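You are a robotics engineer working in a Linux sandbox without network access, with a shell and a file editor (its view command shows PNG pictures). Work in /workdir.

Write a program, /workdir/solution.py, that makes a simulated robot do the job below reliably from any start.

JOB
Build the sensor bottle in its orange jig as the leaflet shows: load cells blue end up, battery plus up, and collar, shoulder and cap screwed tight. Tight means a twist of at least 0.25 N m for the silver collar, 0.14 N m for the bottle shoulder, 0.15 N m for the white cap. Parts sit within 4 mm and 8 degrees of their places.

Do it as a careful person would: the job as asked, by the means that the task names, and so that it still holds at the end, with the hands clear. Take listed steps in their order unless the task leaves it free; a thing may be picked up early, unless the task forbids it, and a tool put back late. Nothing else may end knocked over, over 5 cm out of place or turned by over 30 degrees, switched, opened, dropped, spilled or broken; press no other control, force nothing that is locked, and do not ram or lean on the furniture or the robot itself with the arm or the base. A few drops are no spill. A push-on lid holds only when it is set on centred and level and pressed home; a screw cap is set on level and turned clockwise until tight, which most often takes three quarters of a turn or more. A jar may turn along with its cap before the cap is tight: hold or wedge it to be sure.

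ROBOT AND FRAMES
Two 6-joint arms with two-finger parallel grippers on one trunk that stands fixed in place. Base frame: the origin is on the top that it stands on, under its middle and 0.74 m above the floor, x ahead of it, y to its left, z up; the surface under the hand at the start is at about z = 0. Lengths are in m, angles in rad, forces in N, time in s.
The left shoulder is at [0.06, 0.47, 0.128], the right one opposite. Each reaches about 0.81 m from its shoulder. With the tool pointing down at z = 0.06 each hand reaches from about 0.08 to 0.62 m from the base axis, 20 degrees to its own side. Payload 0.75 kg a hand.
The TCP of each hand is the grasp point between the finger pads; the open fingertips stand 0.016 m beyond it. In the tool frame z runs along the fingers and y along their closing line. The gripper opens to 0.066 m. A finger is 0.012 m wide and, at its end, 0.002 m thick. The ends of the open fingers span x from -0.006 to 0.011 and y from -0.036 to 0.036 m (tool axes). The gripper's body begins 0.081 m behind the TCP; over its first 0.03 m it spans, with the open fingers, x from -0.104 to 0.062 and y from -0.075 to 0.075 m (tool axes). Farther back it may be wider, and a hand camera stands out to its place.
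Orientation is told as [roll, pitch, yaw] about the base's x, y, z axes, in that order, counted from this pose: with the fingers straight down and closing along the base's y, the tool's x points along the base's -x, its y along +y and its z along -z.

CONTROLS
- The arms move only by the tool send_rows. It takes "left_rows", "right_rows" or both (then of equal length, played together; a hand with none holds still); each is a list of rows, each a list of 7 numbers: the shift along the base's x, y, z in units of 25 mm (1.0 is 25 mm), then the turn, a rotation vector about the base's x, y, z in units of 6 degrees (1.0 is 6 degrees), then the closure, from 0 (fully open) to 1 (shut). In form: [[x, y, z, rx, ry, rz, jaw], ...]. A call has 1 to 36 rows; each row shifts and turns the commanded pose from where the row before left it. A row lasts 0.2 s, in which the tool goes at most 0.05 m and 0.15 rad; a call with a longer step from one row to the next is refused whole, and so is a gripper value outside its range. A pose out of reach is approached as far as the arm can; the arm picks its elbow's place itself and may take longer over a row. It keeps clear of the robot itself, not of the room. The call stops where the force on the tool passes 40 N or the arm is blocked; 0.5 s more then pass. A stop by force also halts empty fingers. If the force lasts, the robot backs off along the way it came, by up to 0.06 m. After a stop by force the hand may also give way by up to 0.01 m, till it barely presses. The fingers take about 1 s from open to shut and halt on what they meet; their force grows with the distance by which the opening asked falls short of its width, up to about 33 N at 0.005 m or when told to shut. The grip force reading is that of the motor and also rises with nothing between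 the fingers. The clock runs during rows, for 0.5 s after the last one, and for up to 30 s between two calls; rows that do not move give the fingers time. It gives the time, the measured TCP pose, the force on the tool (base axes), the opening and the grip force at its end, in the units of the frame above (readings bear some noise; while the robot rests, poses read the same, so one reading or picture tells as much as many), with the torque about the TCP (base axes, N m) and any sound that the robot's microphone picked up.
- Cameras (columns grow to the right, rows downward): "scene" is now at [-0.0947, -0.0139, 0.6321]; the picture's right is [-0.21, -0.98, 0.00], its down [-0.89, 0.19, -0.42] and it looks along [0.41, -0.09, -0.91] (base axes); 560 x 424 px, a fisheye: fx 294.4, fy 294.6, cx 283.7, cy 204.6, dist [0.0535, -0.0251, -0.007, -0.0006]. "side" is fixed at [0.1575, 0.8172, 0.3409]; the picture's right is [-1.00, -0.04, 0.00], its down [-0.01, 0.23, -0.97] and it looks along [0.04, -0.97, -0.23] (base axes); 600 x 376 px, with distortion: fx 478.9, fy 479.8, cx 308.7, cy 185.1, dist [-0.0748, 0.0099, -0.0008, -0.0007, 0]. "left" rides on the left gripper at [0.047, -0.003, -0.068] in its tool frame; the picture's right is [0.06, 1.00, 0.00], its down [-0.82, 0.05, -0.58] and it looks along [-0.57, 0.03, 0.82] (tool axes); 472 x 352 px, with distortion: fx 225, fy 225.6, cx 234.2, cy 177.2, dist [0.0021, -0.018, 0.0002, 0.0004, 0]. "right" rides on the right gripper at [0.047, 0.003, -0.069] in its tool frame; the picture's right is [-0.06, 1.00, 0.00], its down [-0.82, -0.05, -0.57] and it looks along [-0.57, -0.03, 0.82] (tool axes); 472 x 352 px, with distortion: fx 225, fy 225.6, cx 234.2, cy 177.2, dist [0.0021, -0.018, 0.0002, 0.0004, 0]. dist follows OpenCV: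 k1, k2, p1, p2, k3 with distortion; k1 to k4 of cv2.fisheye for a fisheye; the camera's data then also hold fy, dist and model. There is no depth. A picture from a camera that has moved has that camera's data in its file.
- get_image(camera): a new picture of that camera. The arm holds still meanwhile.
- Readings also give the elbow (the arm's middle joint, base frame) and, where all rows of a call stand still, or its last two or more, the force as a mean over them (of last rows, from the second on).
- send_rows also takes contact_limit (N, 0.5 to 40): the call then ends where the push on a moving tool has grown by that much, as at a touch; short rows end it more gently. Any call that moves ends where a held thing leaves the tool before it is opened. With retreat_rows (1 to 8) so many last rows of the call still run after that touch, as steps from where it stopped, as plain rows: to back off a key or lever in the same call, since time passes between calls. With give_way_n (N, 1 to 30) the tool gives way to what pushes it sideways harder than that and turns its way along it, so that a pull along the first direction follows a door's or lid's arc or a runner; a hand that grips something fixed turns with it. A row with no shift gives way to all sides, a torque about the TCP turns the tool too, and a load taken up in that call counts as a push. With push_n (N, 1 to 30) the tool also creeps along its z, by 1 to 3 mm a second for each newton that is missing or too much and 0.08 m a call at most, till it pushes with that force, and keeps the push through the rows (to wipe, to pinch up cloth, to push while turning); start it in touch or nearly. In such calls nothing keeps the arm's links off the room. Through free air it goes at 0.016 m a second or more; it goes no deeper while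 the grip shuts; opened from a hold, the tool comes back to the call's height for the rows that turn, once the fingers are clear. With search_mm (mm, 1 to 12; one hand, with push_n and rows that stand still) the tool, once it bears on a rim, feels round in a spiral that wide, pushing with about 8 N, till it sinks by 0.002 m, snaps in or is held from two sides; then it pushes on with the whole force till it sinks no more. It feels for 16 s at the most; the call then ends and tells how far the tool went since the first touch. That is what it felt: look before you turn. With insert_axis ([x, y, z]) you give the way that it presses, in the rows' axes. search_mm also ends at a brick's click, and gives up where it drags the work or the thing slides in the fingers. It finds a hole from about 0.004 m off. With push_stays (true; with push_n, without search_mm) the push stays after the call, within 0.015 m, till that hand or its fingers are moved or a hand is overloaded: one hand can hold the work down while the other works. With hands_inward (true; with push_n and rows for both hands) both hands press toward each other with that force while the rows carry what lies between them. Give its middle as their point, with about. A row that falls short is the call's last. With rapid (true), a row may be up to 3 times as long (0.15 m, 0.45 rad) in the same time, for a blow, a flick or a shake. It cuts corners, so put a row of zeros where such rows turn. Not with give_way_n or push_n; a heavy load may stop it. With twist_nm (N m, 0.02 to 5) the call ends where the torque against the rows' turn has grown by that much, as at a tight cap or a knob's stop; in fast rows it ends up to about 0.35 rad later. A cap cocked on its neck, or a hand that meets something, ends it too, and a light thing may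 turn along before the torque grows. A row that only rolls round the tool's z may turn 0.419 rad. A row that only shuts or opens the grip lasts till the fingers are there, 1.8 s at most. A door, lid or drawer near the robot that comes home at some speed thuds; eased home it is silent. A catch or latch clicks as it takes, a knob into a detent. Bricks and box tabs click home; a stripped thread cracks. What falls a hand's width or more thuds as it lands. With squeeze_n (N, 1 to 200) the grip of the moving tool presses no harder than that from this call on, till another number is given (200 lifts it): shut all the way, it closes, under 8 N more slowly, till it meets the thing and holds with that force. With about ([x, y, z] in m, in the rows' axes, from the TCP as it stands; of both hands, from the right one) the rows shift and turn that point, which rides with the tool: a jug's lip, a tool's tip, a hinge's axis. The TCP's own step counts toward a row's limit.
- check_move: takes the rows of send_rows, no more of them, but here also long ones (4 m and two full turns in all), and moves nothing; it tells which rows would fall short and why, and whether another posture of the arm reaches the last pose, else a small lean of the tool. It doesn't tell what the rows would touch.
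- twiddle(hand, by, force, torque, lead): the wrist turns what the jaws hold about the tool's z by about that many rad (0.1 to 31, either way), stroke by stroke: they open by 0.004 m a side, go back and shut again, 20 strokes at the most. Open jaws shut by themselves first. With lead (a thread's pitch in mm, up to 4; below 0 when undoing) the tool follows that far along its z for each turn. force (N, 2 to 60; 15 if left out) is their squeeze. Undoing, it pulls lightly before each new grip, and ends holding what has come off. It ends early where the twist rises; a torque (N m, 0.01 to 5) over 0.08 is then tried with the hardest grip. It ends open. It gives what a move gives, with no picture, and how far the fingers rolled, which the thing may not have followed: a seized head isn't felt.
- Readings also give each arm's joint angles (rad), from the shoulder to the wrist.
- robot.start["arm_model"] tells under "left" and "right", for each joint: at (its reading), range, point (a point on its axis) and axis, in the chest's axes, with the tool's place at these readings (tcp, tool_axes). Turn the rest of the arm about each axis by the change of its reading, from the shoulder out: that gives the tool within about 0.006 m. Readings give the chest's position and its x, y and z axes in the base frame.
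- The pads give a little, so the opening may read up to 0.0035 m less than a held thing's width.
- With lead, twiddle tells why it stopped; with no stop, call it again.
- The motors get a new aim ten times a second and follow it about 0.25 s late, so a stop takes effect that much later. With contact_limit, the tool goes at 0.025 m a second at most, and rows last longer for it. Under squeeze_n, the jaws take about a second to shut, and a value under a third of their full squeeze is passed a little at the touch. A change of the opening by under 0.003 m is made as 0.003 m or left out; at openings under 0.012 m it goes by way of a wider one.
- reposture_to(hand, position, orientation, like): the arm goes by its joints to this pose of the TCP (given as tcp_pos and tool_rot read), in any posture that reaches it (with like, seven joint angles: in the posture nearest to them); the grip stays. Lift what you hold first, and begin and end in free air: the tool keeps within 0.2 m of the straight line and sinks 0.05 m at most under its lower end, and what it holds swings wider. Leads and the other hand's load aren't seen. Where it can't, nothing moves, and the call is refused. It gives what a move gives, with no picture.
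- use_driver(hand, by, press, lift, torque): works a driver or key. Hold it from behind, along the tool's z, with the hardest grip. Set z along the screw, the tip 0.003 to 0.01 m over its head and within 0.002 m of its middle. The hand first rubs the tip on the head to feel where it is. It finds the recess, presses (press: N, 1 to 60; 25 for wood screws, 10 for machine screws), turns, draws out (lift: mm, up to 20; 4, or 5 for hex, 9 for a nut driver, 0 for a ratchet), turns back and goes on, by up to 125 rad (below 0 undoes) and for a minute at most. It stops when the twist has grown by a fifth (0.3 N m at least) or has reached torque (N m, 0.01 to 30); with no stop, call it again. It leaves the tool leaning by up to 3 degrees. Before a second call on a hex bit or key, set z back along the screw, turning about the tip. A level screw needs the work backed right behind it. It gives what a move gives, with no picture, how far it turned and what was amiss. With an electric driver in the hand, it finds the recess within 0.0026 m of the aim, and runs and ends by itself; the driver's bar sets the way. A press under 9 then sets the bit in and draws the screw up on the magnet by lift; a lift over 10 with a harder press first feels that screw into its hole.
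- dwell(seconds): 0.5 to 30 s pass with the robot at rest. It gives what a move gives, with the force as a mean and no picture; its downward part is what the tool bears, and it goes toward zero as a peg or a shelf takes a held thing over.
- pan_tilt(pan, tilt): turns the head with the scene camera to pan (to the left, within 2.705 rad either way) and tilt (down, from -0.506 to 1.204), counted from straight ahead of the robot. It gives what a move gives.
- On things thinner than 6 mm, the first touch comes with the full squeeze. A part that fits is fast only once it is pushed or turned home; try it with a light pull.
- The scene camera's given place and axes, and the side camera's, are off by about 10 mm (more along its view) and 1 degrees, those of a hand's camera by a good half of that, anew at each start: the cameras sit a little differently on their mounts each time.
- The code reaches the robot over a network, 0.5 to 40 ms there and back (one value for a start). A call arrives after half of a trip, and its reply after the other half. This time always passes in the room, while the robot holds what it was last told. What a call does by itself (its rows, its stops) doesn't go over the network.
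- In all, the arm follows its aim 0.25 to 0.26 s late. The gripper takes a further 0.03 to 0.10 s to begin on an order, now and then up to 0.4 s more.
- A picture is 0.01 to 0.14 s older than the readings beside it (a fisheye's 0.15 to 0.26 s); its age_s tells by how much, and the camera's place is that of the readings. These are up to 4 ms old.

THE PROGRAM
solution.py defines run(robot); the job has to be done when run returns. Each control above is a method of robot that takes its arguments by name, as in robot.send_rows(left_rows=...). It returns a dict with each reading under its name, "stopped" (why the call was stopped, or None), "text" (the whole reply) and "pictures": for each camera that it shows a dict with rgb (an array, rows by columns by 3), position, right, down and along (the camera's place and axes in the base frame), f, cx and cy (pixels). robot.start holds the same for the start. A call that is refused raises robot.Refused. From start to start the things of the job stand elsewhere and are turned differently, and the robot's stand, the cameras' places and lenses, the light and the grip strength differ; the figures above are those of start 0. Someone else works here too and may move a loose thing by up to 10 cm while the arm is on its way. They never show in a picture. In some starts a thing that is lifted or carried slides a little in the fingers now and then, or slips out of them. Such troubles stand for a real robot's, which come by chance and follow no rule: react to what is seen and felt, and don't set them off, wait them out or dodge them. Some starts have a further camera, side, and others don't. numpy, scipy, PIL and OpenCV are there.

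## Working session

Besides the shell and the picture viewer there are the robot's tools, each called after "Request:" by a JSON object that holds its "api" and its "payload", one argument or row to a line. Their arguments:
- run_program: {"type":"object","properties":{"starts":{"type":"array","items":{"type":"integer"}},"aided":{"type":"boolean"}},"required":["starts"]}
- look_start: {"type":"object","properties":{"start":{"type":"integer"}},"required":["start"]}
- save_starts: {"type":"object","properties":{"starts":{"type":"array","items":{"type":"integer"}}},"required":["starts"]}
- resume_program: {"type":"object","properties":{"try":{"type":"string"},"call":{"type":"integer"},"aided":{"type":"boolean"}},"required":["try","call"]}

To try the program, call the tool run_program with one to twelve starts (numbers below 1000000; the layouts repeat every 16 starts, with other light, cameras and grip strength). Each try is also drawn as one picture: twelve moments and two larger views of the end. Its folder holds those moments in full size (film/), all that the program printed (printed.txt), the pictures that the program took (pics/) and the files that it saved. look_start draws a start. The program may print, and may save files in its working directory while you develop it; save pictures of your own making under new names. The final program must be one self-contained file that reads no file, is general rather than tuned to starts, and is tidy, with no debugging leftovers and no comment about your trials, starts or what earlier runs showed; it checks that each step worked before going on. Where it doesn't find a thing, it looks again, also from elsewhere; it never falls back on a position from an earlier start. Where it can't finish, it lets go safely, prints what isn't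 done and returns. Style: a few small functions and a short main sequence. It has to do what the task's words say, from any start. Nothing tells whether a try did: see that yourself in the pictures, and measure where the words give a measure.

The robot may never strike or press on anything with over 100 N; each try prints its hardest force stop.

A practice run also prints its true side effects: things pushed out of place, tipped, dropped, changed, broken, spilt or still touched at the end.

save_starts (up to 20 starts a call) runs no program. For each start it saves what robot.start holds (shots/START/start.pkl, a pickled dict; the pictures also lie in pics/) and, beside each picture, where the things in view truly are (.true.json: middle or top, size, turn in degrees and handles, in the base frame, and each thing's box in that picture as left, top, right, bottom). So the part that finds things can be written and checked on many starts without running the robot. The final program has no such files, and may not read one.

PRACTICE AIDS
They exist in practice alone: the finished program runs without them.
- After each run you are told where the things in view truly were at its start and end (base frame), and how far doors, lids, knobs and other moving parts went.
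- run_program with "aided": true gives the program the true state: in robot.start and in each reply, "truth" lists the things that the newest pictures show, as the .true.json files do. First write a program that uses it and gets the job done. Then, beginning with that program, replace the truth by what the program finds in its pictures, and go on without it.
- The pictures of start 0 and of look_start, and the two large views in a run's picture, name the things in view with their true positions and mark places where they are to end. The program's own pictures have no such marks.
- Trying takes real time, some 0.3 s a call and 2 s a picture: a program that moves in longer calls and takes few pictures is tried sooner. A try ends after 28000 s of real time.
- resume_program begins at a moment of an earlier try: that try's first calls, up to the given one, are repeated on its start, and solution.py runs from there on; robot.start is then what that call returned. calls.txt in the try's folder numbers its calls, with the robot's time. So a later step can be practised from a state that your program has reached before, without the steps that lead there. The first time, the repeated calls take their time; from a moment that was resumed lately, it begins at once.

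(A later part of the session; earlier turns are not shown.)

Request:
{"api": "run_program", "payload": {
  "starts": [122,123,124,125,126,127,128,129,130,131]
}}

```text
start 122: the program ran to its end; ended at 1789 s after 1584 calls; force stops 0; side effects: none; picture: runs/083_start122/film.png
truly, at the start (base frame, m): load cell middle [0.275, 0.328, 0.038], turned 0.0 degrees; black grip pad middle [0.331, 0.327, 0.051], turned 180.0 degrees; load cell middle [0.275, 0.273, 0.038], turned 0.0 degrees; black grip pad middle [0.331, 0.272, 0.051], turned 180.0 degrees; load cell middle [0.275, 0.218, 0.038], turned 0.0 degrees; black grip pad middle [0.331, 0.217, 0.051], turned 180.0 degrees; load cell middle [0.275, 0.163, 0.038], turned 0.0 degrees; black grip pad middle [0.331, 0.162, 0.051], turned 180.0 degrees; brass weight middle [0.37, -0.075, 0.062], turned -90.0 degrees; purple sensor board middle [0.336, -0.184, 0.007], turned 43.0 degrees; yellow battery middle [0.463, -0.046, 0.011], turned 69.0 degrees; teal light ring middle [0.179, -0.153, 0.005], turned 25.0 degrees; silver collar middle [0.148, -0.011, 0.015], turned 15.0 degrees; bottle shoulder middle [0.457, 0.066, 0.025], turned 10.0 degrees; white cap middle [0.427, -0.128, 0.009], turned -178.0 degrees; oscilloscope scale knob middle [0.559, -0.495, 0.115], turned to 0.0 degrees (shut 0.0, open 270.0)
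truly, at the end (base frame, m): load cell middle [0.322, 0.03, 0.058], turned -1.0 degrees; black grip pad middle [0.331, 0.029, 0.072], turned -2.0 degrees; load cell middle [0.305, 0.046, 0.058], turned -91.0 degrees; black grip pad middle [0.28, 0.031, 0.072], turned 178.0 degrees; load cell middle [0.305, 0.014, 0.058], turned -91.0 degrees; black grip pad middle [0.306, 0.055, 0.072], turned 88.0 degrees; load cell middle [0.289, 0.03, 0.058], turned 179.0 degrees; black grip pad middle [0.304, 0.004, 0.072], turned -91.0 degrees; brass weight middle [0.305, 0.03, 0.082], turned -82.0 degrees; purple sensor board middle [0.305, 0.029, 0.147], turned 70.0 degrees; yellow battery middle [0.305, 0.03, 0.153], turned 62.0 degrees; teal light ring middle [0.305, 0.029, 0.185], turned 40.0 degrees; silver collar middle [0.305, 0.03, 0.131], turned 12.0 degrees; bottle shoulder middle [0.305, 0.03, 0.163], turned -80.0 degrees; white cap middle [0.305, 0.03, 0.198], turned 170.0 degrees; oscilloscope scale knob middle [0.559, -0.495, 0.115], turned to 0.0 degrees (shut 0.0, open 270.0)
truly, parts that move: oscilloscope scale knob turns from 0 (shut) to 270 (open) degrees: 0 at the start, 0 to 0 on the way, 0 at the end

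start 123: the program ran to its end; ended at 1675 s after 1485 calls; force stops 0; side effects: none; picture: runs/083_start123/film.png
truly, at the start (base frame, m): load cell middle [0.225, 0.277, 0.038], turned 0.0 degrees; black grip pad middle [0.281, 0.277, 0.051], turned 180.0 degrees; load cell middle [0.225, 0.222, 0.038], turned 0.0 degrees; black grip pad middle [0.281, 0.222, 0.051], turned 180.0 degrees; load cell middle [0.225, 0.167, 0.038], turned 0.0 degrees; black grip pad middle [0.281, 0.167, 0.051], turned 180.0 degrees; load cell middle [0.225, 0.112, 0.038], turned 0.0 degrees; black grip pad middle [0.281, 0.112, 0.051], turned 180.0 degrees; brass weight middle [0.32, -0.125, 0.062], turned -90.0 degrees; purple sensor board middle [0.329, -0.352, 0.007], turned -30.0 degrees; yellow battery middle [0.419, -0.192, 0.011], turned -85.0 degrees; teal light ring middle [0.308, -0.27, 0.005], turned 10.0 degrees; silver collar middle [0.389, -0.056, 0.015], turned -80.0 degrees; bottle shoulder middle [0.154, -0.055, 0.025], turned 12.0 degrees; white cap middle [0.233, -0.416, 0.009], turned -82.0 degrees; bottle frame middle [0.255, -0.02, 0.066], turned -90.0 degrees
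truly, at the end (base frame, m): load cell middle [0.271, -0.02, 0.058], turned 0.0 degrees; black grip pad middle [0.28, -0.02, 0.072], turned -1.0 degrees; load cell middle [0.238, -0.02, 0.058], turned 180.0 degrees; black grip pad middle [0.255, 0.006, 0.072], turned 89.0 degrees; load cell middle [0.255, -0.003, 0.058], turned -90.0 degrees; black grip pad middle [0.229, -0.02, 0.072], turned 179.0 degrees; load cell middle [0.255, -0.036, 0.058], turned 90.0 degrees; black grip pad middle [0.255, -0.046, 0.072], turned -90.0 degrees; brass weight middle [0.255, -0.02, 0.082], turned -73.0 degrees; purple sensor board middle [0.254, -0.02, 0.147], turned 26.0 degrees; yellow battery middle [0.254, -0.02, 0.153], turned -133.0 degrees; teal light ring middle [0.255, -0.02, 0.185], turned 37.0 degrees; silver collar middle [0.255, -0.02, 0.131], turned -99.0 degrees; bottle shoulder middle [0.255, -0.02, 0.163], turned 7.0 degrees; white cap middle [0.255, -0.02, 0.198], turned -15.0 degrees; oscilloscope scale knob middle [0.509, -0.545, 0.115], turned to 0.0 degrees (shut 0.0, open 270.0)
truly, parts that move: oscilloscope scale knob turns from 0 (shut) to 270 (open) degrees: 0 at the start, 0 to 0 on the way, 0 at the end; oscilloscope power button slides from 0 (shut) to 2 (open) mm: -0 at the start, -0 to -0 on the way, -0 at the end; oscilloscope level knob turns from 0 (shut) to 270 (open) degrees: 0 at the start, 0 to 0 on the way, 0 at the end

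start 124: the program ran to its end; ended at 1698 s after 1552 calls; force stops 0; side effects: none; picture: runs/083_start124/film.png
truly, at the start (base frame, m): load cell middle [0.225, 0.328, 0.038], turned 0.0 degrees; black grip pad middle [0.281, 0.327, 0.051], turned 180.0 degrees; load cell middle [0.225, 0.273, 0.038], turned 0.0 degrees; black grip pad middle [0.281, 0.272, 0.051], turned 180.0 degrees; load cell middle [0.225, 0.218, 0.038], turned 0.0 degrees; black grip pad middle [0.281, 0.217, 0.051], turned 180.0 degrees; load cell middle [0.225, 0.163, 0.038], turned 0.0 degrees; black grip pad middle [0.281, 0.162, 0.051], turned 180.0 degrees; brass weight middle [0.32, -0.075, 0.062], turned -90.0 degrees; purple sensor board middle [0.291, -0.162, 0.007], turned -94.0 degrees; yellow battery middle [0.202, -0.102, 0.011], turned -147.0 degrees; teal light ring middle [0.24, -0.33, 0.005], turned 12.0 degrees; silver collar middle [0.113, 0.148, 0.015], turned 52.0 degrees; bottle shoulder middle [0.097, -0.017, 0.025], turned 130.0 degrees; white cap middle [0.15, -0.156, 0.009], turned -171.0 degrees; oscilloscope scale knob middle [0.509, -0.495, 0.115], turned to 0.0 degrees (shut 0.0, open 270.0)
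truly, at the end (base frame, m): load cell middle [0.238, 0.03, 0.058], turned 179.0 degrees; black grip pad middle [0.281, 0.029, 0.072], turned -2.0 degrees; load cell middle [0.255, 0.013, 0.058], turned -91.0 degrees; black grip pad middle [0.256, 0.056, 0.072], turned 88.0 degrees; load cell middle [0.271, 0.03, 0.058], turned -1.0 degrees; black grip pad middle [0.254, 0.004, 0.072], turned -91.0 degrees; load cell middle [0.256, 0.046, 0.058], turned -91.0 degrees; black grip pad middle [0.229, 0.031, 0.072], turned 178.0 degrees; brass weight middle [0.255, 0.03, 0.082], turned -97.0 degrees; purple sensor board middle [0.255, 0.029, 0.147], turned -67.0 degrees; yellow battery middle [0.255, 0.029, 0.153], turned -172.0 degrees; teal light ring middle [0.255, 0.03, 0.185], turned 128.0 degrees; silver collar middle [0.255, 0.03, 0.131], turned 34.0 degrees; bottle shoulder middle [0.255, 0.03, 0.163], turned 167.0 degrees; white cap middle [0.255, 0.03, 0.198], turned 164.0 degrees; oscilloscope scale knob middle [0.509, -0.495, 0.115], turned to 0.0 degrees (shut 0.0, open 270.0)
truly, parts that move: oscilloscope scale knob turns from 0 (shut) to 270 (open) degrees: 0 at the start, 0 to 0 on the way, 0 at the end; oscilloscope level knob turns from 0 (shut) to 270 (open) degrees: 0 at the start, 0 to 0 on the way, 0 at the end

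start 125: the program ran to its end; ended at 1728 s after 1520 calls; force stops 0; side effects: none; picture: runs/083_start125/film.png
truly, at the start (base frame, m): load cell middle [0.225, 0.277, 0.038], turned 0.0 degrees; black grip pad middle [0.281, 0.277, 0.051], turned 180.0 degrees; load cell middle [0.225, 0.222, 0.038], turned 0.0 degrees; black grip pad middle [0.281, 0.222, 0.051], turned 180.0 degrees; load cell middle [0.225, 0.167, 0.038], turned 0.0 degrees; black grip pad middle [0.281, 0.167, 0.051], turned 180.0 degrees; load cell middle [0.225, 0.112, 0.038], turned 0.0 degrees; black grip pad middle [0.281, 0.112, 0.051], turned 180.0 degrees; brass weight middle [0.32, -0.125, 0.062], turned -90.0 degrees; purple sensor board middle [0.438, -0.371, 0.007], turned -126.0 degrees; yellow battery middle [0.16, 0.022, 0.011], turned -5.0 degrees; teal light ring middle [0.37, -0.064, 0.005], turned 116.0 degrees; silver collar middle [0.377, 0.038, 0.015], turned -53.0 degrees; bottle shoulder middle [0.17, -0.107, 0.025], turned 25.0 degrees; white cap middle [0.257, -0.143, 0.009], turned -19.0 degrees; bottle frame middle [0.255, -0.02, 0.066], turned -90.0 degrees
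truly, at the end (base frame, m): load cell middle [0.238, -0.02, 0.058], turned 179.0 degrees; black grip pad middle [0.281, -0.021, 0.072], turned -1.0 degrees; load cell middle [0.271, -0.02, 0.058], turned -1.0 degrees; black grip pad middle [0.256, 0.005, 0.072], turned 89.0 degrees; load cell middle [0.255, -0.004, 0.058], turned -91.0 degrees; black grip pad middle [0.229, -0.02, 0.072], turned 178.0 degrees; load cell middle [0.255, -0.037, 0.058], turned 89.0 degrees; black grip pad middle [0.255, -0.046, 0.072], turned -91.0 degrees; brass weight middle [0.255, -0.02, 0.082], turned -61.0 degrees; purple sensor board middle [0.255, -0.021, 0.147], turned -87.0 degrees; yellow battery middle [0.256, -0.02, 0.153], turned 14.0 degrees; teal light ring middle [0.255, -0.02, 0.185], turned 161.0 degrees; silver collar middle [0.255, -0.02, 0.131], turned -97.0 degrees; bottle shoulder middle [0.255, -0.02, 0.163], turned 71.0 degrees; white cap middle [0.255, -0.02, 0.198], turned 77.0 degrees; oscilloscope scale knob middle [0.509, -0.545, 0.115], turned to 0.0 degrees (shut 0.0, open 270.0)
truly, parts that move: oscilloscope scale knob turns from 0 (shut) to 270 (open) degrees: 0 at the start, 0 to 0 on the way, 0 at the end; oscilloscope power button slides from 0 (shut) to 2 (open) mm: -0 at the start, -0 to -0 on the way, -0 at the end

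start 126: the program ran to its end; ended at 729 s after 320 calls; force stops 0; side effects: none; picture: runs/083_start126/film.png
truly, at the start (base frame, m): load cell middle [0.125, 0.278, 0.038], turned 0.0 degrees; black grip pad middle [0.181, 0.277, 0.051], turned 180.0 degrees; load cell middle [0.125, 0.223, 0.038], turned 0.0 degrees; black grip pad middle [0.181, 0.222, 0.051], turned 180.0 degrees; load cell middle [0.125, 0.168, 0.038], turned 0.0 degrees; black grip pad middle [0.181, 0.168, 0.051], turned 180.0 degrees; load cell middle [0.125, 0.113, 0.038], turned 0.0 degrees; black grip pad middle [0.181, 0.112, 0.051], turned 180.0 degrees; brass weight middle [0.22, -0.125, 0.062], turned -90.0 degrees; purple sensor board middle [0.124, -0.317, 0.007], turned 20.0 degrees; yellow battery middle [-0.003, -0.129, 0.011], turned 166.0 degrees; teal light ring middle [0.284, -0.254, 0.005], turned -75.0 degrees; silver collar middle [0.313, 0.062, 0.015], turned 108.0 degrees; bottle shoulder middle [-0.073, -0.176, 0.025], turned -41.0 degrees; white cap middle [-0.064, -0.322, 0.009], turned -86.0 degrees; oscilloscope scale knob middle [0.409, -0.545, 0.115], turned to 0.0 degrees (shut 0.0, open 270.0)
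truly, at the end (base frame, m): load cell middle [0.16, -0.088, 0.008], turned -90.0 degrees; black grip pad middle [0.181, 0.277, 0.051], turned 180.0 degrees; load cell middle [0.125, 0.223, 0.038], turned 0.0 degrees; black grip pad middle [0.181, 0.222, 0.051], turned 180.0 degrees; load cell middle [0.138, -0.02, 0.058], turned 0.0 degrees; black grip pad middle [0.181, 0.168, 0.051], turned 180.0 degrees; load cell middle [0.125, 0.113, 0.038], turned 0.0 degrees; black grip pad middle [0.181, 0.112, 0.051], turned 180.0 degrees; brass weight middle [0.155, -0.02, 0.082], turned -84.0 degrees; purple sensor board middle [0.124, -0.317, 0.007], turned 20.0 degrees; yellow battery middle [-0.003, -0.129, 0.011], turned 166.0 degrees; teal light ring middle [0.284, -0.254, 0.005], turned -75.0 degrees; silver collar middle [0.313, 0.062, 0.015], turned 108.0 degrees; bottle shoulder middle [-0.073, -0.176, 0.025], turned -41.0 degrees; white cap middle [-0.064, -0.322, 0.009], turned -86.0 degrees; oscilloscope scale knob middle [0.409, -0.545, 0.115], turned to 0.0 degrees (shut 0.0, open 270.0)
truly, parts that move: oscilloscope scale knob turns from 0 (shut) to 270 (open) degrees: 0 at the start, 0 to 0 on the way, 0 at the end
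Stopped, as the cell is lost.  Not done: cell, pad, collar, board, battery, shoulder, ring, cap.

start 127: the program ran to its end; ended at 1700 s after 1478 calls; force stops 0; side effects: none; picture: runs/083_start127/film.png
truly, at the start (base frame, m): load cell middle [0.175, 0.327, 0.038], turned 0.0 degrees; black grip pad middle [0.231, 0.327, 0.051], turned 180.0 degrees; load cell middle [0.175, 0.272, 0.038], turned 0.0 degrees; black grip pad middle [0.231, 0.272, 0.051], turned 180.0 degrees; load cell middle [0.175, 0.217, 0.038], turned 0.0 degrees; black grip pad middle [0.231, 0.217, 0.051], turned 180.0 degrees; load cell middle [0.175, 0.162, 0.038], turned 0.0 degrees; black grip pad middle [0.231, 0.162, 0.051], turned 180.0 degrees; brass weight middle [0.27, -0.075, 0.062], turned -90.0 degrees; purple sensor board middle [0.056, -0.319, 0.007], turned 96.0 degrees; yellow battery middle [0.363, -0.153, 0.011], turned -69.0 degrees; teal light ring middle [0.253, -0.319, 0.005], turned 147.0 degrees; silver collar middle [0.122, -0.106, 0.015], turned -143.0 degrees; bottle shoulder middle [-0.057, -0.153, 0.025], turned 113.0 degrees; white cap middle [0.108, 0.038, 0.009], turned -142.0 degrees; bottle frame middle [0.205, 0.03, 0.066], turned -90.0 degrees
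truly, at the end (base frame, m): load cell middle [0.188, 0.03, 0.058], turned 179.0 degrees; black grip pad middle [0.231, 0.029, 0.072], turned -3.0 degrees; load cell middle [0.222, 0.03, 0.058], turned -1.0 degrees; black grip pad middle [0.179, 0.03, 0.072], turned 179.0 degrees; load cell middle [0.205, 0.013, 0.058], turned -91.0 degrees; black grip pad middle [0.206, 0.056, 0.072], turned 88.0 degrees; load cell middle [0.205, 0.046, 0.058], turned -91.0 degrees; black grip pad middle [0.204, 0.004, 0.072], turned -92.0 degrees; brass weight middle [0.205, 0.03, 0.082], turned -81.0 degrees; purple sensor board middle [0.205, 0.03, 0.147], turned -72.0 degrees; yellow battery middle [0.205, 0.03, 0.153], turned -44.0 degrees; teal light ring middle [0.205, 0.03, 0.186], turned 130.0 degrees; silver collar middle [0.205, 0.03, 0.131], turned 177.0 degrees; bottle shoulder middle [0.205, 0.03, 0.163], turned -84.0 degrees; white cap middle [0.205, 0.03, 0.198], turned -121.0 degrees; oscilloscope scale knob middle [0.459, -0.495, 0.115], turned to 0.0 degrees (shut 0.0, open 270.0)
truly, parts that move: oscilloscope scale knob turns from 0 (shut) to 270 (open) degrees: 0 at the start, 0 to 0 on the way, 0 at the end; oscilloscope level knob turns from 0 (shut) to 270 (open) degrees: 0 at the start, 0 to 0 on the way, 0 at the end

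start 128: the program ran to its end; ended at 1743 s after 1490 calls; force stops 0; side effects: none; picture: runs/083_start128/film.png
truly, at the start (base frame, m): load cell middle [0.225, 0.277, 0.038], turned 0.0 degrees; black grip pad middle [0.281, 0.277, 0.051], turned 180.0 degrees; load cell middle [0.225, 0.222, 0.038], turned 0.0 degrees; black grip pad middle [0.281, 0.222, 0.051], turned 180.0 degrees; load cell middle [0.225, 0.167, 0.038], turned 0.0 degrees; black grip pad middle [0.281, 0.167, 0.051], turned 180.0 degrees; load cell middle [0.225, 0.112, 0.038], turned 0.0 degrees; black grip pad middle [0.281, 0.112, 0.051], turned 180.0 degrees; brass weight middle [0.32, -0.125, 0.062], turned -90.0 degrees; purple sensor board middle [0.304, -0.31, 0.007], turned -175.0 degrees; yellow battery middle [0.205, -0.256, 0.011], turned 74.0 degrees; teal light ring middle [0.118, -0.112, 0.005], turned 55.0 degrees; silver collar middle [0.147, 0.007, 0.015], turned 7.0 degrees; bottle shoulder middle [0.362, -0.014, 0.025], turned 66.0 degrees; white cap middle [0.192, -0.125, 0.009], turned -129.0 degrees; bottle frame middle [0.255, -0.02, 0.066], turned -90.0 degrees
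truly, at the end (base frame, m): load cell middle [0.239, -0.02, 0.058], turned 180.0 degrees; black grip pad middle [0.281, -0.021, 0.072], turned -2.0 degrees; load cell middle [0.272, -0.02, 0.058], turned 0.0 degrees; black grip pad middle [0.229, -0.02, 0.072], turned 179.0 degrees; load cell middle [0.255, -0.004, 0.058], turned -90.0 degrees; black grip pad middle [0.256, 0.005, 0.072], turned 88.0 degrees; load cell middle [0.255, -0.037, 0.058], turned 90.0 degrees; black grip pad middle [0.255, -0.046, 0.072], turned -90.0 degrees; brass weight middle [0.256, -0.021, 0.082], turned -77.0 degrees; purple sensor board middle [0.255, -0.02, 0.147], turned -129.0 degrees; yellow battery middle [0.256, -0.02, 0.153], turned 59.0 degrees; teal light ring middle [0.255, -0.02, 0.186], turned 40.0 degrees; silver collar middle [0.255, -0.02, 0.131], turned -81.0 degrees; bottle shoulder middle [0.255, -0.02, 0.163], turned 112.0 degrees; white cap middle [0.255, -0.02, 0.198], turned 151.0 degrees; oscilloscope scale knob middle [0.509, -0.545, 0.115], turned to 0.0 degrees (shut 0.0, open 270.0)
truly, parts that move: oscilloscope scale knob turns from 0 (shut) to 270 (open) degrees: 0 at the start, 0 to 0 on the way, 0 at the end; oscilloscope power button slides from 0 (shut) to 2 (open) mm: -0 at the start, -0 to -0 on the way, -0 at the end

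start 129: the program ran to its end; ended at 1759 s after 1509 calls; force stops 0; side effects: none; picture: runs/083_start129/film.png
truly, at the start (base frame, m): load cell middle [0.225, 0.277, 0.038], turned 0.0 degrees; black grip pad middle [0.281, 0.277, 0.051], turned 180.0 degrees; load cell middle [0.225, 0.222, 0.038], turned 0.0 degrees; black grip pad middle [0.281, 0.222, 0.051], turned 180.0 degrees; load cell middle [0.225, 0.167, 0.038], turned 0.0 degrees; black grip pad middle [0.281, 0.167, 0.051], turned 180.0 degrees; load cell middle [0.225, 0.112, 0.038], turned 0.0 degrees; black grip pad middle [0.281, 0.112, 0.051], turned 180.0 degrees; brass weight middle [0.32, -0.125, 0.062], turned -90.0 degrees; purple sensor board middle [0.381, 0.012, 0.007], turned 135.0 degrees; yellow battery middle [0.397, -0.059, 0.011], turned -1.0 degrees; teal light ring middle [0.106, -0.047, 0.005], turned -2.0 degrees; silver collar middle [0.023, -0.248, 0.015], turned 31.0 degrees; bottle shoulder middle [0.269, -0.312, 0.025], turned -138.0 degrees; white cap middle [0.185, -0.118, 0.009], turned 29.0 degrees; bottle frame middle [0.255, -0.02, 0.066], turned -90.0 degrees
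truly, at the end (base frame, m): load cell middle [0.271, -0.021, 0.058], turned -1.0 degrees; black grip pad middle [0.281, -0.021, 0.072], turned -2.0 degrees; load cell middle [0.239, -0.02, 0.058], turned 179.0 degrees; black grip pad middle [0.229, -0.019, 0.072], turned 178.0 degrees; load cell middle [0.255, -0.004, 0.058], turned -91.0 degrees; black grip pad middle [0.256, 0.006, 0.072], turned 88.0 degrees; load cell middle [0.254, -0.037, 0.058], turned 89.0 degrees; black grip pad middle [0.254, -0.046, 0.072], turned -92.0 degrees; brass weight middle [0.255, -0.021, 0.082], turned -57.0 degrees; purple sensor board middle [0.255, -0.021, 0.147], turned 137.0 degrees; yellow battery middle [0.254, -0.021, 0.153], turned 0.0 degrees; teal light ring middle [0.255, -0.02, 0.185], turned -35.0 degrees; silver collar middle [0.255, -0.02, 0.131], turned -40.0 degrees; bottle shoulder middle [0.255, -0.02, 0.163], turned -38.0 degrees; white cap middle [0.255, -0.02, 0.198], turned -130.0 degrees; oscilloscope scale knob middle [0.509, -0.545, 0.115], turned to 0.0 degrees (shut 0.0, open 270.0)
truly, parts that move: oscilloscope scale knob turns from 0 (shut) to 270 (open) degrees: 0 at the start, 0 to 0 on the way, 0 at the end; oscilloscope power button slides from 0 (shut) to 2 (open) mm: -0 at the start, -0 to -0 on the way, -0 at the end

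start 130: the program ran to its end; ended at 1704 s after 1569 calls; force stops 0; side effects: none; picture: runs/083_start130/film.png
truly, at the start (base frame, m): load cell middle [0.225, 0.378, 0.038], turned 0.0 degrees; black grip pad middle [0.281, 0.378, 0.051], turned 180.0 degrees; load cell middle [0.225, 0.323, 0.038], turned 0.0 degrees; black grip pad middle [0.281, 0.322, 0.051], turned 180.0 degrees; load cell middle [0.225, 0.268, 0.038], turned 0.0 degrees; black grip pad middle [0.281, 0.268, 0.051], turned 180.0 degrees; load cell middle [0.225, 0.213, 0.038], turned 0.0 degrees; black grip pad middle [0.281, 0.212, 0.051], turned 180.0 degrees; brass weight middle [0.32, -0.025, 0.062], turned -90.0 degrees; purple sensor board middle [0.089, -0.09, 0.007], turned -52.0 degrees; yellow battery middle [0.294, -0.14, 0.011], turned -60.0 degrees; teal light ring middle [0.237, -0.089, 0.005], turned 83.0 degrees; silver collar middle [0.129, 0.051, 0.015], turned -132.0 degrees; bottle shoulder middle [0.159, -0.324, 0.025], turned -63.0 degrees; white cap middle [0.452, -0.103, 0.009], turned 63.0 degrees; oscilloscope time knob middle [0.504, -0.486, 0.115], turned to 0.0 degrees (shut 0.0, open 270.0)
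truly, at the end (base frame, m): load cell middle [0.272, 0.081, 0.058], turned 0.0 degrees; black grip pad middle [0.255, 0.106, 0.072], turned 90.0 degrees; load cell middle [0.239, 0.081, 0.058], turned -180.0 degrees; black grip pad middle [0.281, 0.081, 0.072], turned -1.0 degrees; load cell middle [0.255, 0.064, 0.058], turned -90.0 degrees; black grip pad middle [0.229, 0.081, 0.072], turned 179.0 degrees; black grip pad middle [0.255, 0.055, 0.072], turned -91.0 degrees; brass weight middle [0.255, 0.081, 0.082], turned -123.0 degrees; purple sensor board middle [0.255, 0.08, 0.147], turned -3.0 degrees; yellow battery middle [0.255, 0.08, 0.153], turned -68.0 degrees; teal light ring middle [0.254, 0.08, 0.185], turned 100.0 degrees; silver collar middle [0.255, 0.08, 0.131], turned 132.0 degrees; bottle shoulder middle [0.255, 0.08, 0.162], turned 45.0 degrees; white cap middle [0.255, 0.08, 0.198], turned 86.0 degrees; oscilloscope time knob middle [0.504, -0.486, 0.115], turned to 0.0 degrees (shut 0.0, open 270.0); oscilloscope scale knob middle [0.509, -0.445, 0.115], turned to 0.0 degrees (shut 0.0, open 270.0)
truly, parts that move: oscilloscope time knob turns from 0 (shut) to 270 (open) degrees: 0 at the start, 0 to 0 on the way, 0 at the end; oscilloscope power button slides from 0 (shut) to 2 (open) mm: -0 at the start, -0 to -0 on the way, -0 at the end; oscilloscope scale knob turns from 0 (shut) to 270 (open) degrees: 0 at the start, 0 to 0 on the way, 0 at the end; oscilloscope level knob turns from 0 (shut) to 270 (open) degrees: 0 at the start, 0 to 0 on the way, 0 at the end

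start 131: the program ran to its end; ended at 1826 s after 1654 calls; force stops 0; side effects: none; picture: runs/083_start131/film.png
truly, at the start (base frame, m): load cell middle [0.275, 0.177, 0.038], turned 0.0 degrees; black grip pad middle [0.331, 0.177, 0.051], turned 180.0 degrees; load cell middle [0.275, 0.122, 0.038], turned 0.0 degrees; black grip pad middle [0.331, 0.122, 0.051], turned 180.0 degrees; load cell middle [0.275, 0.067, 0.038], turned 0.0 degrees; black grip pad middle [0.331, 0.067, 0.051], turned 180.0 degrees; load cell middle [0.275, 0.012, 0.038], turned 0.0 degrees; black grip pad middle [0.331, 0.012, 0.051], turned 180.0 degrees; brass weight middle [0.37, -0.225, 0.062], turned -90.0 degrees; purple sensor board middle [0.154, -0.132, 0.007], turned -48.0 degrees; yellow battery middle [0.431, -0.204, 0.011], turned -153.0 degrees; teal light ring middle [0.254, -0.551, 0.005], turned -116.0 degrees; silver collar middle [0.425, -0.053, 0.015], turned -146.0 degrees; bottle shoulder middle [0.263, -0.436, 0.025], turned -138.0 degrees; white cap middle [0.272, -0.231, 0.009], turned 132.0 degrees; bottle frame middle [0.305, -0.12, 0.066], turned -90.0 degrees
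truly, at the end (base frame, m): load cell middle [0.305, -0.104, 0.058], turned -90.0 degrees; black grip pad middle [0.279, -0.12, 0.072], turned 179.0 degrees; load cell middle [0.289, -0.12, 0.058], turned 0.0 degrees; black grip pad middle [0.305, -0.095, 0.072], turned 90.0 degrees; load cell middle [0.305, -0.137, 0.058], turned 90.0 degrees; black grip pad middle [0.331, -0.12, 0.072], turned -1.0 degrees; load cell middle [0.322, -0.12, 0.058], turned 0.0 degrees; black grip pad middle [0.305, -0.146, 0.072], turned -91.0 degrees; brass weight middle [0.305, -0.12, 0.082], turned -65.0 degrees; purple sensor board middle [0.306, -0.12, 0.147], turned -48.0 degrees; yellow battery middle [0.306, -0.12, 0.153], turned -151.0 degrees; teal light ring middle [0.305, -0.12, 0.185], turned -41.0 degrees; silver collar middle [0.305, -0.12, 0.131], turned 119.0 degrees; bottle shoulder middle [0.305, -0.12, 0.162], turned -65.0 degrees; white cap middle [0.305, -0.12, 0.198], turned 153.0 degrees; oscilloscope scale knob middle [0.559, -0.645, 0.115], turned to 0.0 degrees (shut 0.0, open 270.0)
truly, parts that move: oscilloscope scale knob turns from 0 (shut) to 270 (open) degrees: 0 at the start, 0 to 0 on the way, 0 at the end; oscilloscope level knob turns from 0 (shut) to 270 (open) degrees: 0 at the start, 0 to 0 on the way, 0 at the end
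```

View /workdir/runs/083_start126/film.png

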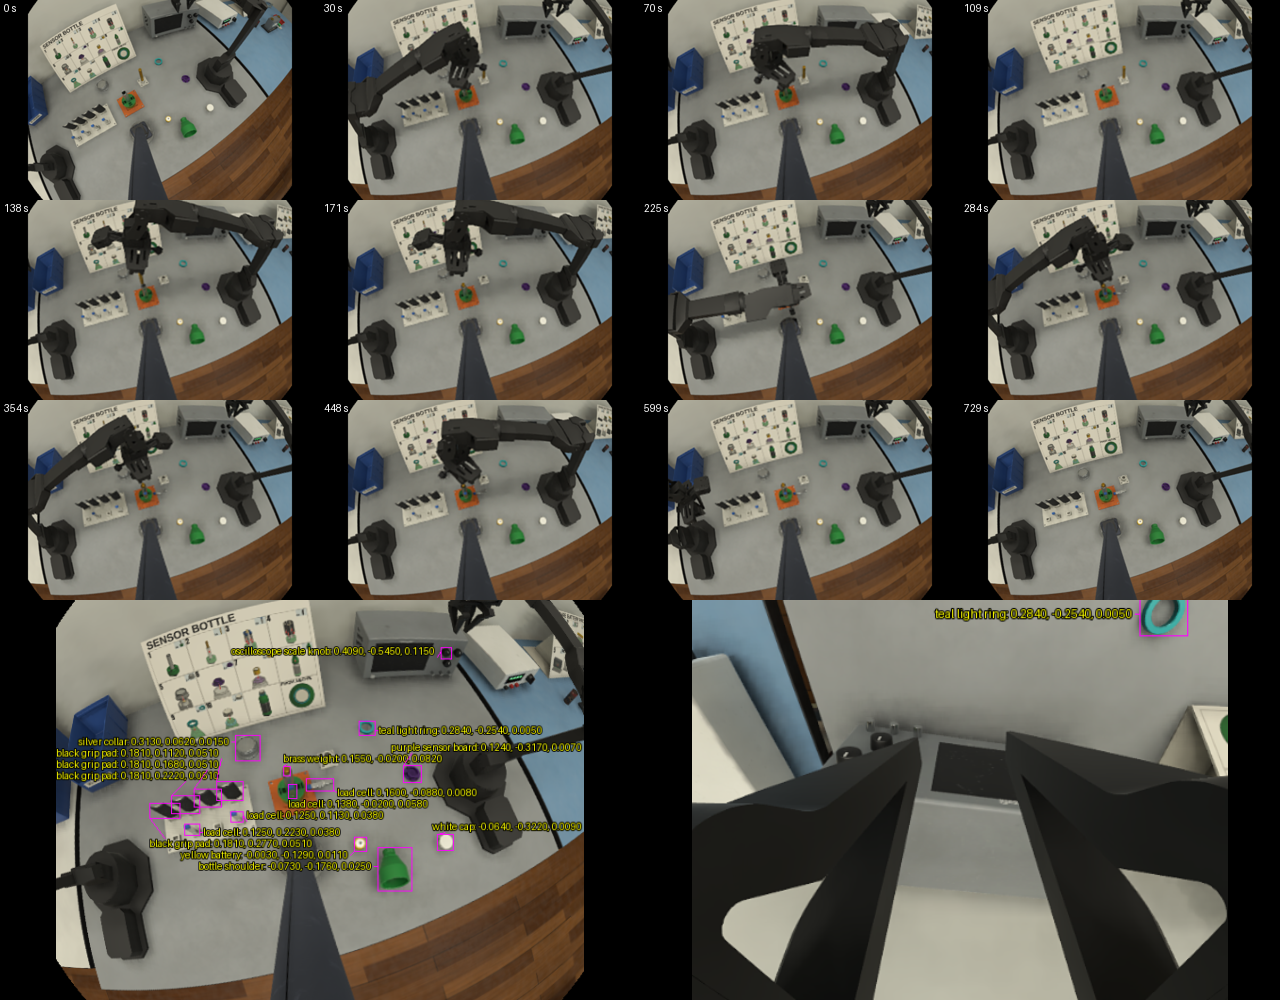

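```bash
cd /workdir/runs/083_start126; ls; ls pics | tail -60 | tr '\n' ' '; wc -l calls.txt; sed -n 150,320p calls.txt | cut -c1-220 | head -200
```

```text
calls.txt
film
film.png
pics
printed.txt
solution.py
276_right.json 276_right.png 279_left.json 279_left.png 281_left.json 281_left.png 286_right.json 286_right.png 288_right.json 288_right.png 291_left.json 291_left.png 293_left.json 293_left.png 297_right.json 297_right.png 299_right.json 299_right.png 302_left.json 302_left.png 305_left.json 305_left.png 309_right.json 309_right.png 311_right.json 311_right.png 315_left.json 315_left.png 317_left.json 317_left.png 320_right.json 320_right.png 322_right.json 322_right.png 326_left.json 326_left.png 328_left.json 328_left.png 332_right.json 332_right.png 334_right.json 334_right.png 339_left.json 339_left.png 343_left.json 343_left.png 345_left.json 345_left.png 350_right.json 350_right.png 352_right.json 352_right.png 355_left.json 355_left.png 357_left.json 357_left.png 362_right.json 362_right.png 364_right.json 364_right.png 320 calls.txt
150 232.9 s send_rows
151 233.7 s send_rows
152 234.4 s send_rows
153 235.1 s send_rows
154 235.8 s send_rows
155 236.6 s send_rows
156 237.3 s send_rows
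157 238.6 s send_rows
158 239.7 s send_rows
159 240.7 s send_rows
160 249.7 s send_rows
161 249.7 s get_image
162 251.5 s send_rows
163 252.4 s send_rows
164 253.3 s send_rows
165 254.0 s send_rows
166 254.0 s get_image
167 254.8 s send_rows
168 255.5 s send_rows
169 256.2 s send_rows
170 257.0 s send_rows
171 257.7 s send_rows
172 258.4 s send_rows
173 259.1 s send_rows
174 259.9 s send_rows
175 260.6 s send_rows
176 261.3 s send_rows
177 262.1 s send_rows
178 262.1 s get_image
179 262.8 s send_rows
180 263.6 s send_rows
181 264.3 s send_rows
182 265.0 s send_rows
183 266.3 s send_rows
184 267.6 s send_rows
185 269.2 s send_rows
186 269.9 s send_rows
187 269.9 s get_image
188 277.4 s send_rows
189 283.9 s send_rows
190 283.9 s get_image
191 288.4 s send_rows
192 288.4 s get_image
193 294.4 s send_rows
194 299.9 s send_rows
195 300.0 s get_image
196 306.5 s send_rows
197 306.5 s get_image
198 312.5 s send_rows
199 316.3 s send_rows
200 316.4 s get_image
201 323.5 s send_rows
202 323.5 s get_image
203 327.5 s send_rows
204 335.5 s send_rows
205 336.2 s send_rows
206 336.2 s get_image
207 340.9 s send_rows
208 340.9 s get_image
209 347.9 s send_rows
210 354.4 s send_rows
211 354.4 s get_image
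212 359.0 s send_rows
213 359.0 s get_image
214 364.9 s send_rows
215 370.4 s send_rows
216 370.4 s get_image
217 377.0 s send_rows
218 377.0 s get_image
219 383.1 s send_rows
220 387.0 s send_rows
221 387.0 s get_image
222 394.2 s send_rows
223 394.2 s get_image
224 398.2 s send_rows
225 406.2 s send_rows
226 407.0 s send_rows
227 407.0 s get_image
228 411.7 s send_rows
229 411.7 s get_image
230 418.7 s send_rows
231 425.2 s send_rows
232 425.2 s get_image
233 429.7 s send_rows
234 429.7 s get_image
235 435.7 s send_rows
236 441.2 s send_rows
237 441.2 s get_image
238 447.6 s send_rows
239 447.7 s get_image
240 453.6 s send_rows
241 457.4 s send_rows
242 457.4 s get_image
243 464.6 s send_rows
244 464.6 s get_image
245 468.6 s send_rows
246 476.6 s send_rows
247 477.3 s send_rows
248 477.3 s get_image
249 482.0 s send_rows
250 482.0 s get_image
251 489.0 s send_rows
252 495.5 s send_rows
253 495.5 s get_image
254 500.0 s send_rows
255 500.0 s get_image
256 506.0 s send_rows
257 511.5 s send_rows
258 511.5 s get_image
259 518.1 s send_rows
260 518.1 s get_image
261 524.2 s send_rows
262 528.1 s send_rows
263 528.1 s get_image
264 535.2 s send_rows
265 535.2 s get_image
266 539.2 s send_rows
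267 547.3 s send_rows
268 548.0 s send_rows
269 548.0 s get_image
270 552.8 s send_rows
271 552.8 s get_image
272 559.7 s send_rows
273 566.3 s send_rows
274 566.3 s get_image
275 570.8 s send_rows
276 570.8 s get_image
277 576.8 s send_rows
278 582.3 s send_rows
279 582.3 s get_image
280 588.8 s send_rows
281 588.8 s get_image
282 594.8 s send_rows
283 598.7 s send_rows
284 598.7 s get_image
285 605.8 s send_rows
286 605.9 s get_image
287 609.9 s send_rows
288 617.9 s send_rows
289 618.7 s send_rows
290 618.7 s get_image
291 623.4 s send_rows
292 623.5 s get_image
293 630.7 s send_rows
294 631.8 s send_rows
295 639.2 s send_rows
296 639.2 s get_image
297 640.7 s send_rows
298 648.1 s send_rows
299 651.5 s send_rows
300 651.5 s get_image
301 659.0 s send_rows
302 659.0 s get_image
303 667.2 s send_rows
304 669.1 s send_rows
305 677.1 s send_rows
306 677.1 s get_image
307 681.9 s send_rows
308 681.9 s get_image
309 688.6 s send_rows
310 692.1 s send_rows
311 692.1 s get_image
312 699.4 s send_rows
313 699.4 s get_image
314 707.6 s send_rows
315 709.4 s send_rows
316 717.4 s send_rows
317 717.4 s get_image
318 722.2 s send_rows
319 722.2 s get_image
320 728.9 s send_rows
```

```bash
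cd /workdir/runs/083_start126; sed -n 100,150p calls.txt | tr '\n' ';'; ls pics/*.png | sed 's/pics\///' | head -60 | tr '\n' ' '; cat /workdir/dev/mont.py
```

```text
100 183.0 s send_rows;101 187.5 s send_rows;102 187.5 s get_image;103 189.7 s send_rows;104 189.7 s get_image;105 190.4 s send_rows;106 191.2 s send_rows;107 191.9 s send_rows;108 192.6 s send_rows;109 193.3 s send_rows;110 194.1 s send_rows;111 194.8 s send_rows;112 196.1 s send_rows;113 197.2 s send_rows;114 198.2 s send_rows;115 201.8 s send_rows;116 201.8 s get_image;117 203.2 s send_rows;118 204.2 s send_rows;119 204.9 s send_rows;120 204.9 s get_image;121 205.7 s send_rows;122 206.4 s send_rows;123 207.1 s send_rows;124 207.8 s send_rows;125 208.6 s send_rows;126 209.3 s send_rows;127 210.0 s send_rows;128 210.7 s send_rows;129 211.4 s send_rows;130 212.2 s send_rows;131 212.9 s send_rows;132 213.6 s send_rows;133 214.3 s send_rows;134 214.3 s get_image;135 215.1 s send_rows;136 215.9 s send_rows;137 216.6 s send_rows;138 217.3 s send_rows;139 218.6 s send_rows;140 219.8 s send_rows;141 221.1 s send_rows;142 221.8 s send_rows;143 221.8 s get_image;144 225.1 s send_rows;145 229.3 s send_rows;146 229.3 s get_image;147 231.5 s send_rows;148 232.2 s send_rows;149 232.2 s get_image;150 232.9 s send_rows;000_left.png 000_right.png 000_scene.png 000_side.png 008_scene.png 011_left.png 013_left.png 016_left.png 020_left.png 023_left.png 028_right.png 031_right.png 035_right.png 039_right.png 043_right.png 049_right.png 055_right.png 070_right.png 075_right.png 109_right.png 118_right.png 123_left.png 125_left.png 139_left.png 143_left.png 158_left.png 167_left.png 171_left.png 174_left.png 187_left.png 193_left.png 205_left.png 215_left.png 219_left.png 221_left.png 225_right.png 227_right.png 231_left.png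 233_left.png 238_right.png 240_right.png 244_left.png 246_left.png 249_right.png 252_right.png 255_left.png 257_left.png 262_right.png 264_right.png 268_left.png 270_left.png 273_right.png 276_right.png 279_left.png 281_left.png 286_right.png 288_right.png 291_left.png 293_left.png 297_right.png import sys,cv2,numpy as np
# usage: mont.py out cols scale rot files...
out,cols,sc,rot=sys.argv[1],int(sys.argv[2]),float(sys.argv[3]),int(sys.argv[4])
ims=[]
for f in sys.argv[5:]:
    im=cv2.imread(f)
    if rot: im=im[::-1,::-1].copy()
    im=cv2.resize(im,None,fx=sc,fy=sc,interpolation=cv2.INTER_CUBIC if sc>1 else cv2.INTER_AREA)
    cv2.putText(im,f.split('/')[-1][:-4],(4,14),0,0.45,(0,255,255),1)
    ims.append(im)
H=max(i.shape[0] for i in ims);W=max(i.shape[1] for i in ims)
rows=-(-len(ims)//cols)
M=np.zeros((rows*H,cols*W,3),np.uint8)
for k,i in enumerate(ims): M[k//cols*H:k//cols*H+i.shape[0],k%cols*W:k%cols*W+i.shape[1]]=i
cv2.imwrite(out,M)
```

```bash
cd /workdir/runs/083_start126/pics; python /workdir/dev/mont.py /tmp/m.png 3 1.15 1 171_left.png 174_left.png 187_left.png 193_left.png 205_left.png 215_left.png
```

```text
(no output)
```

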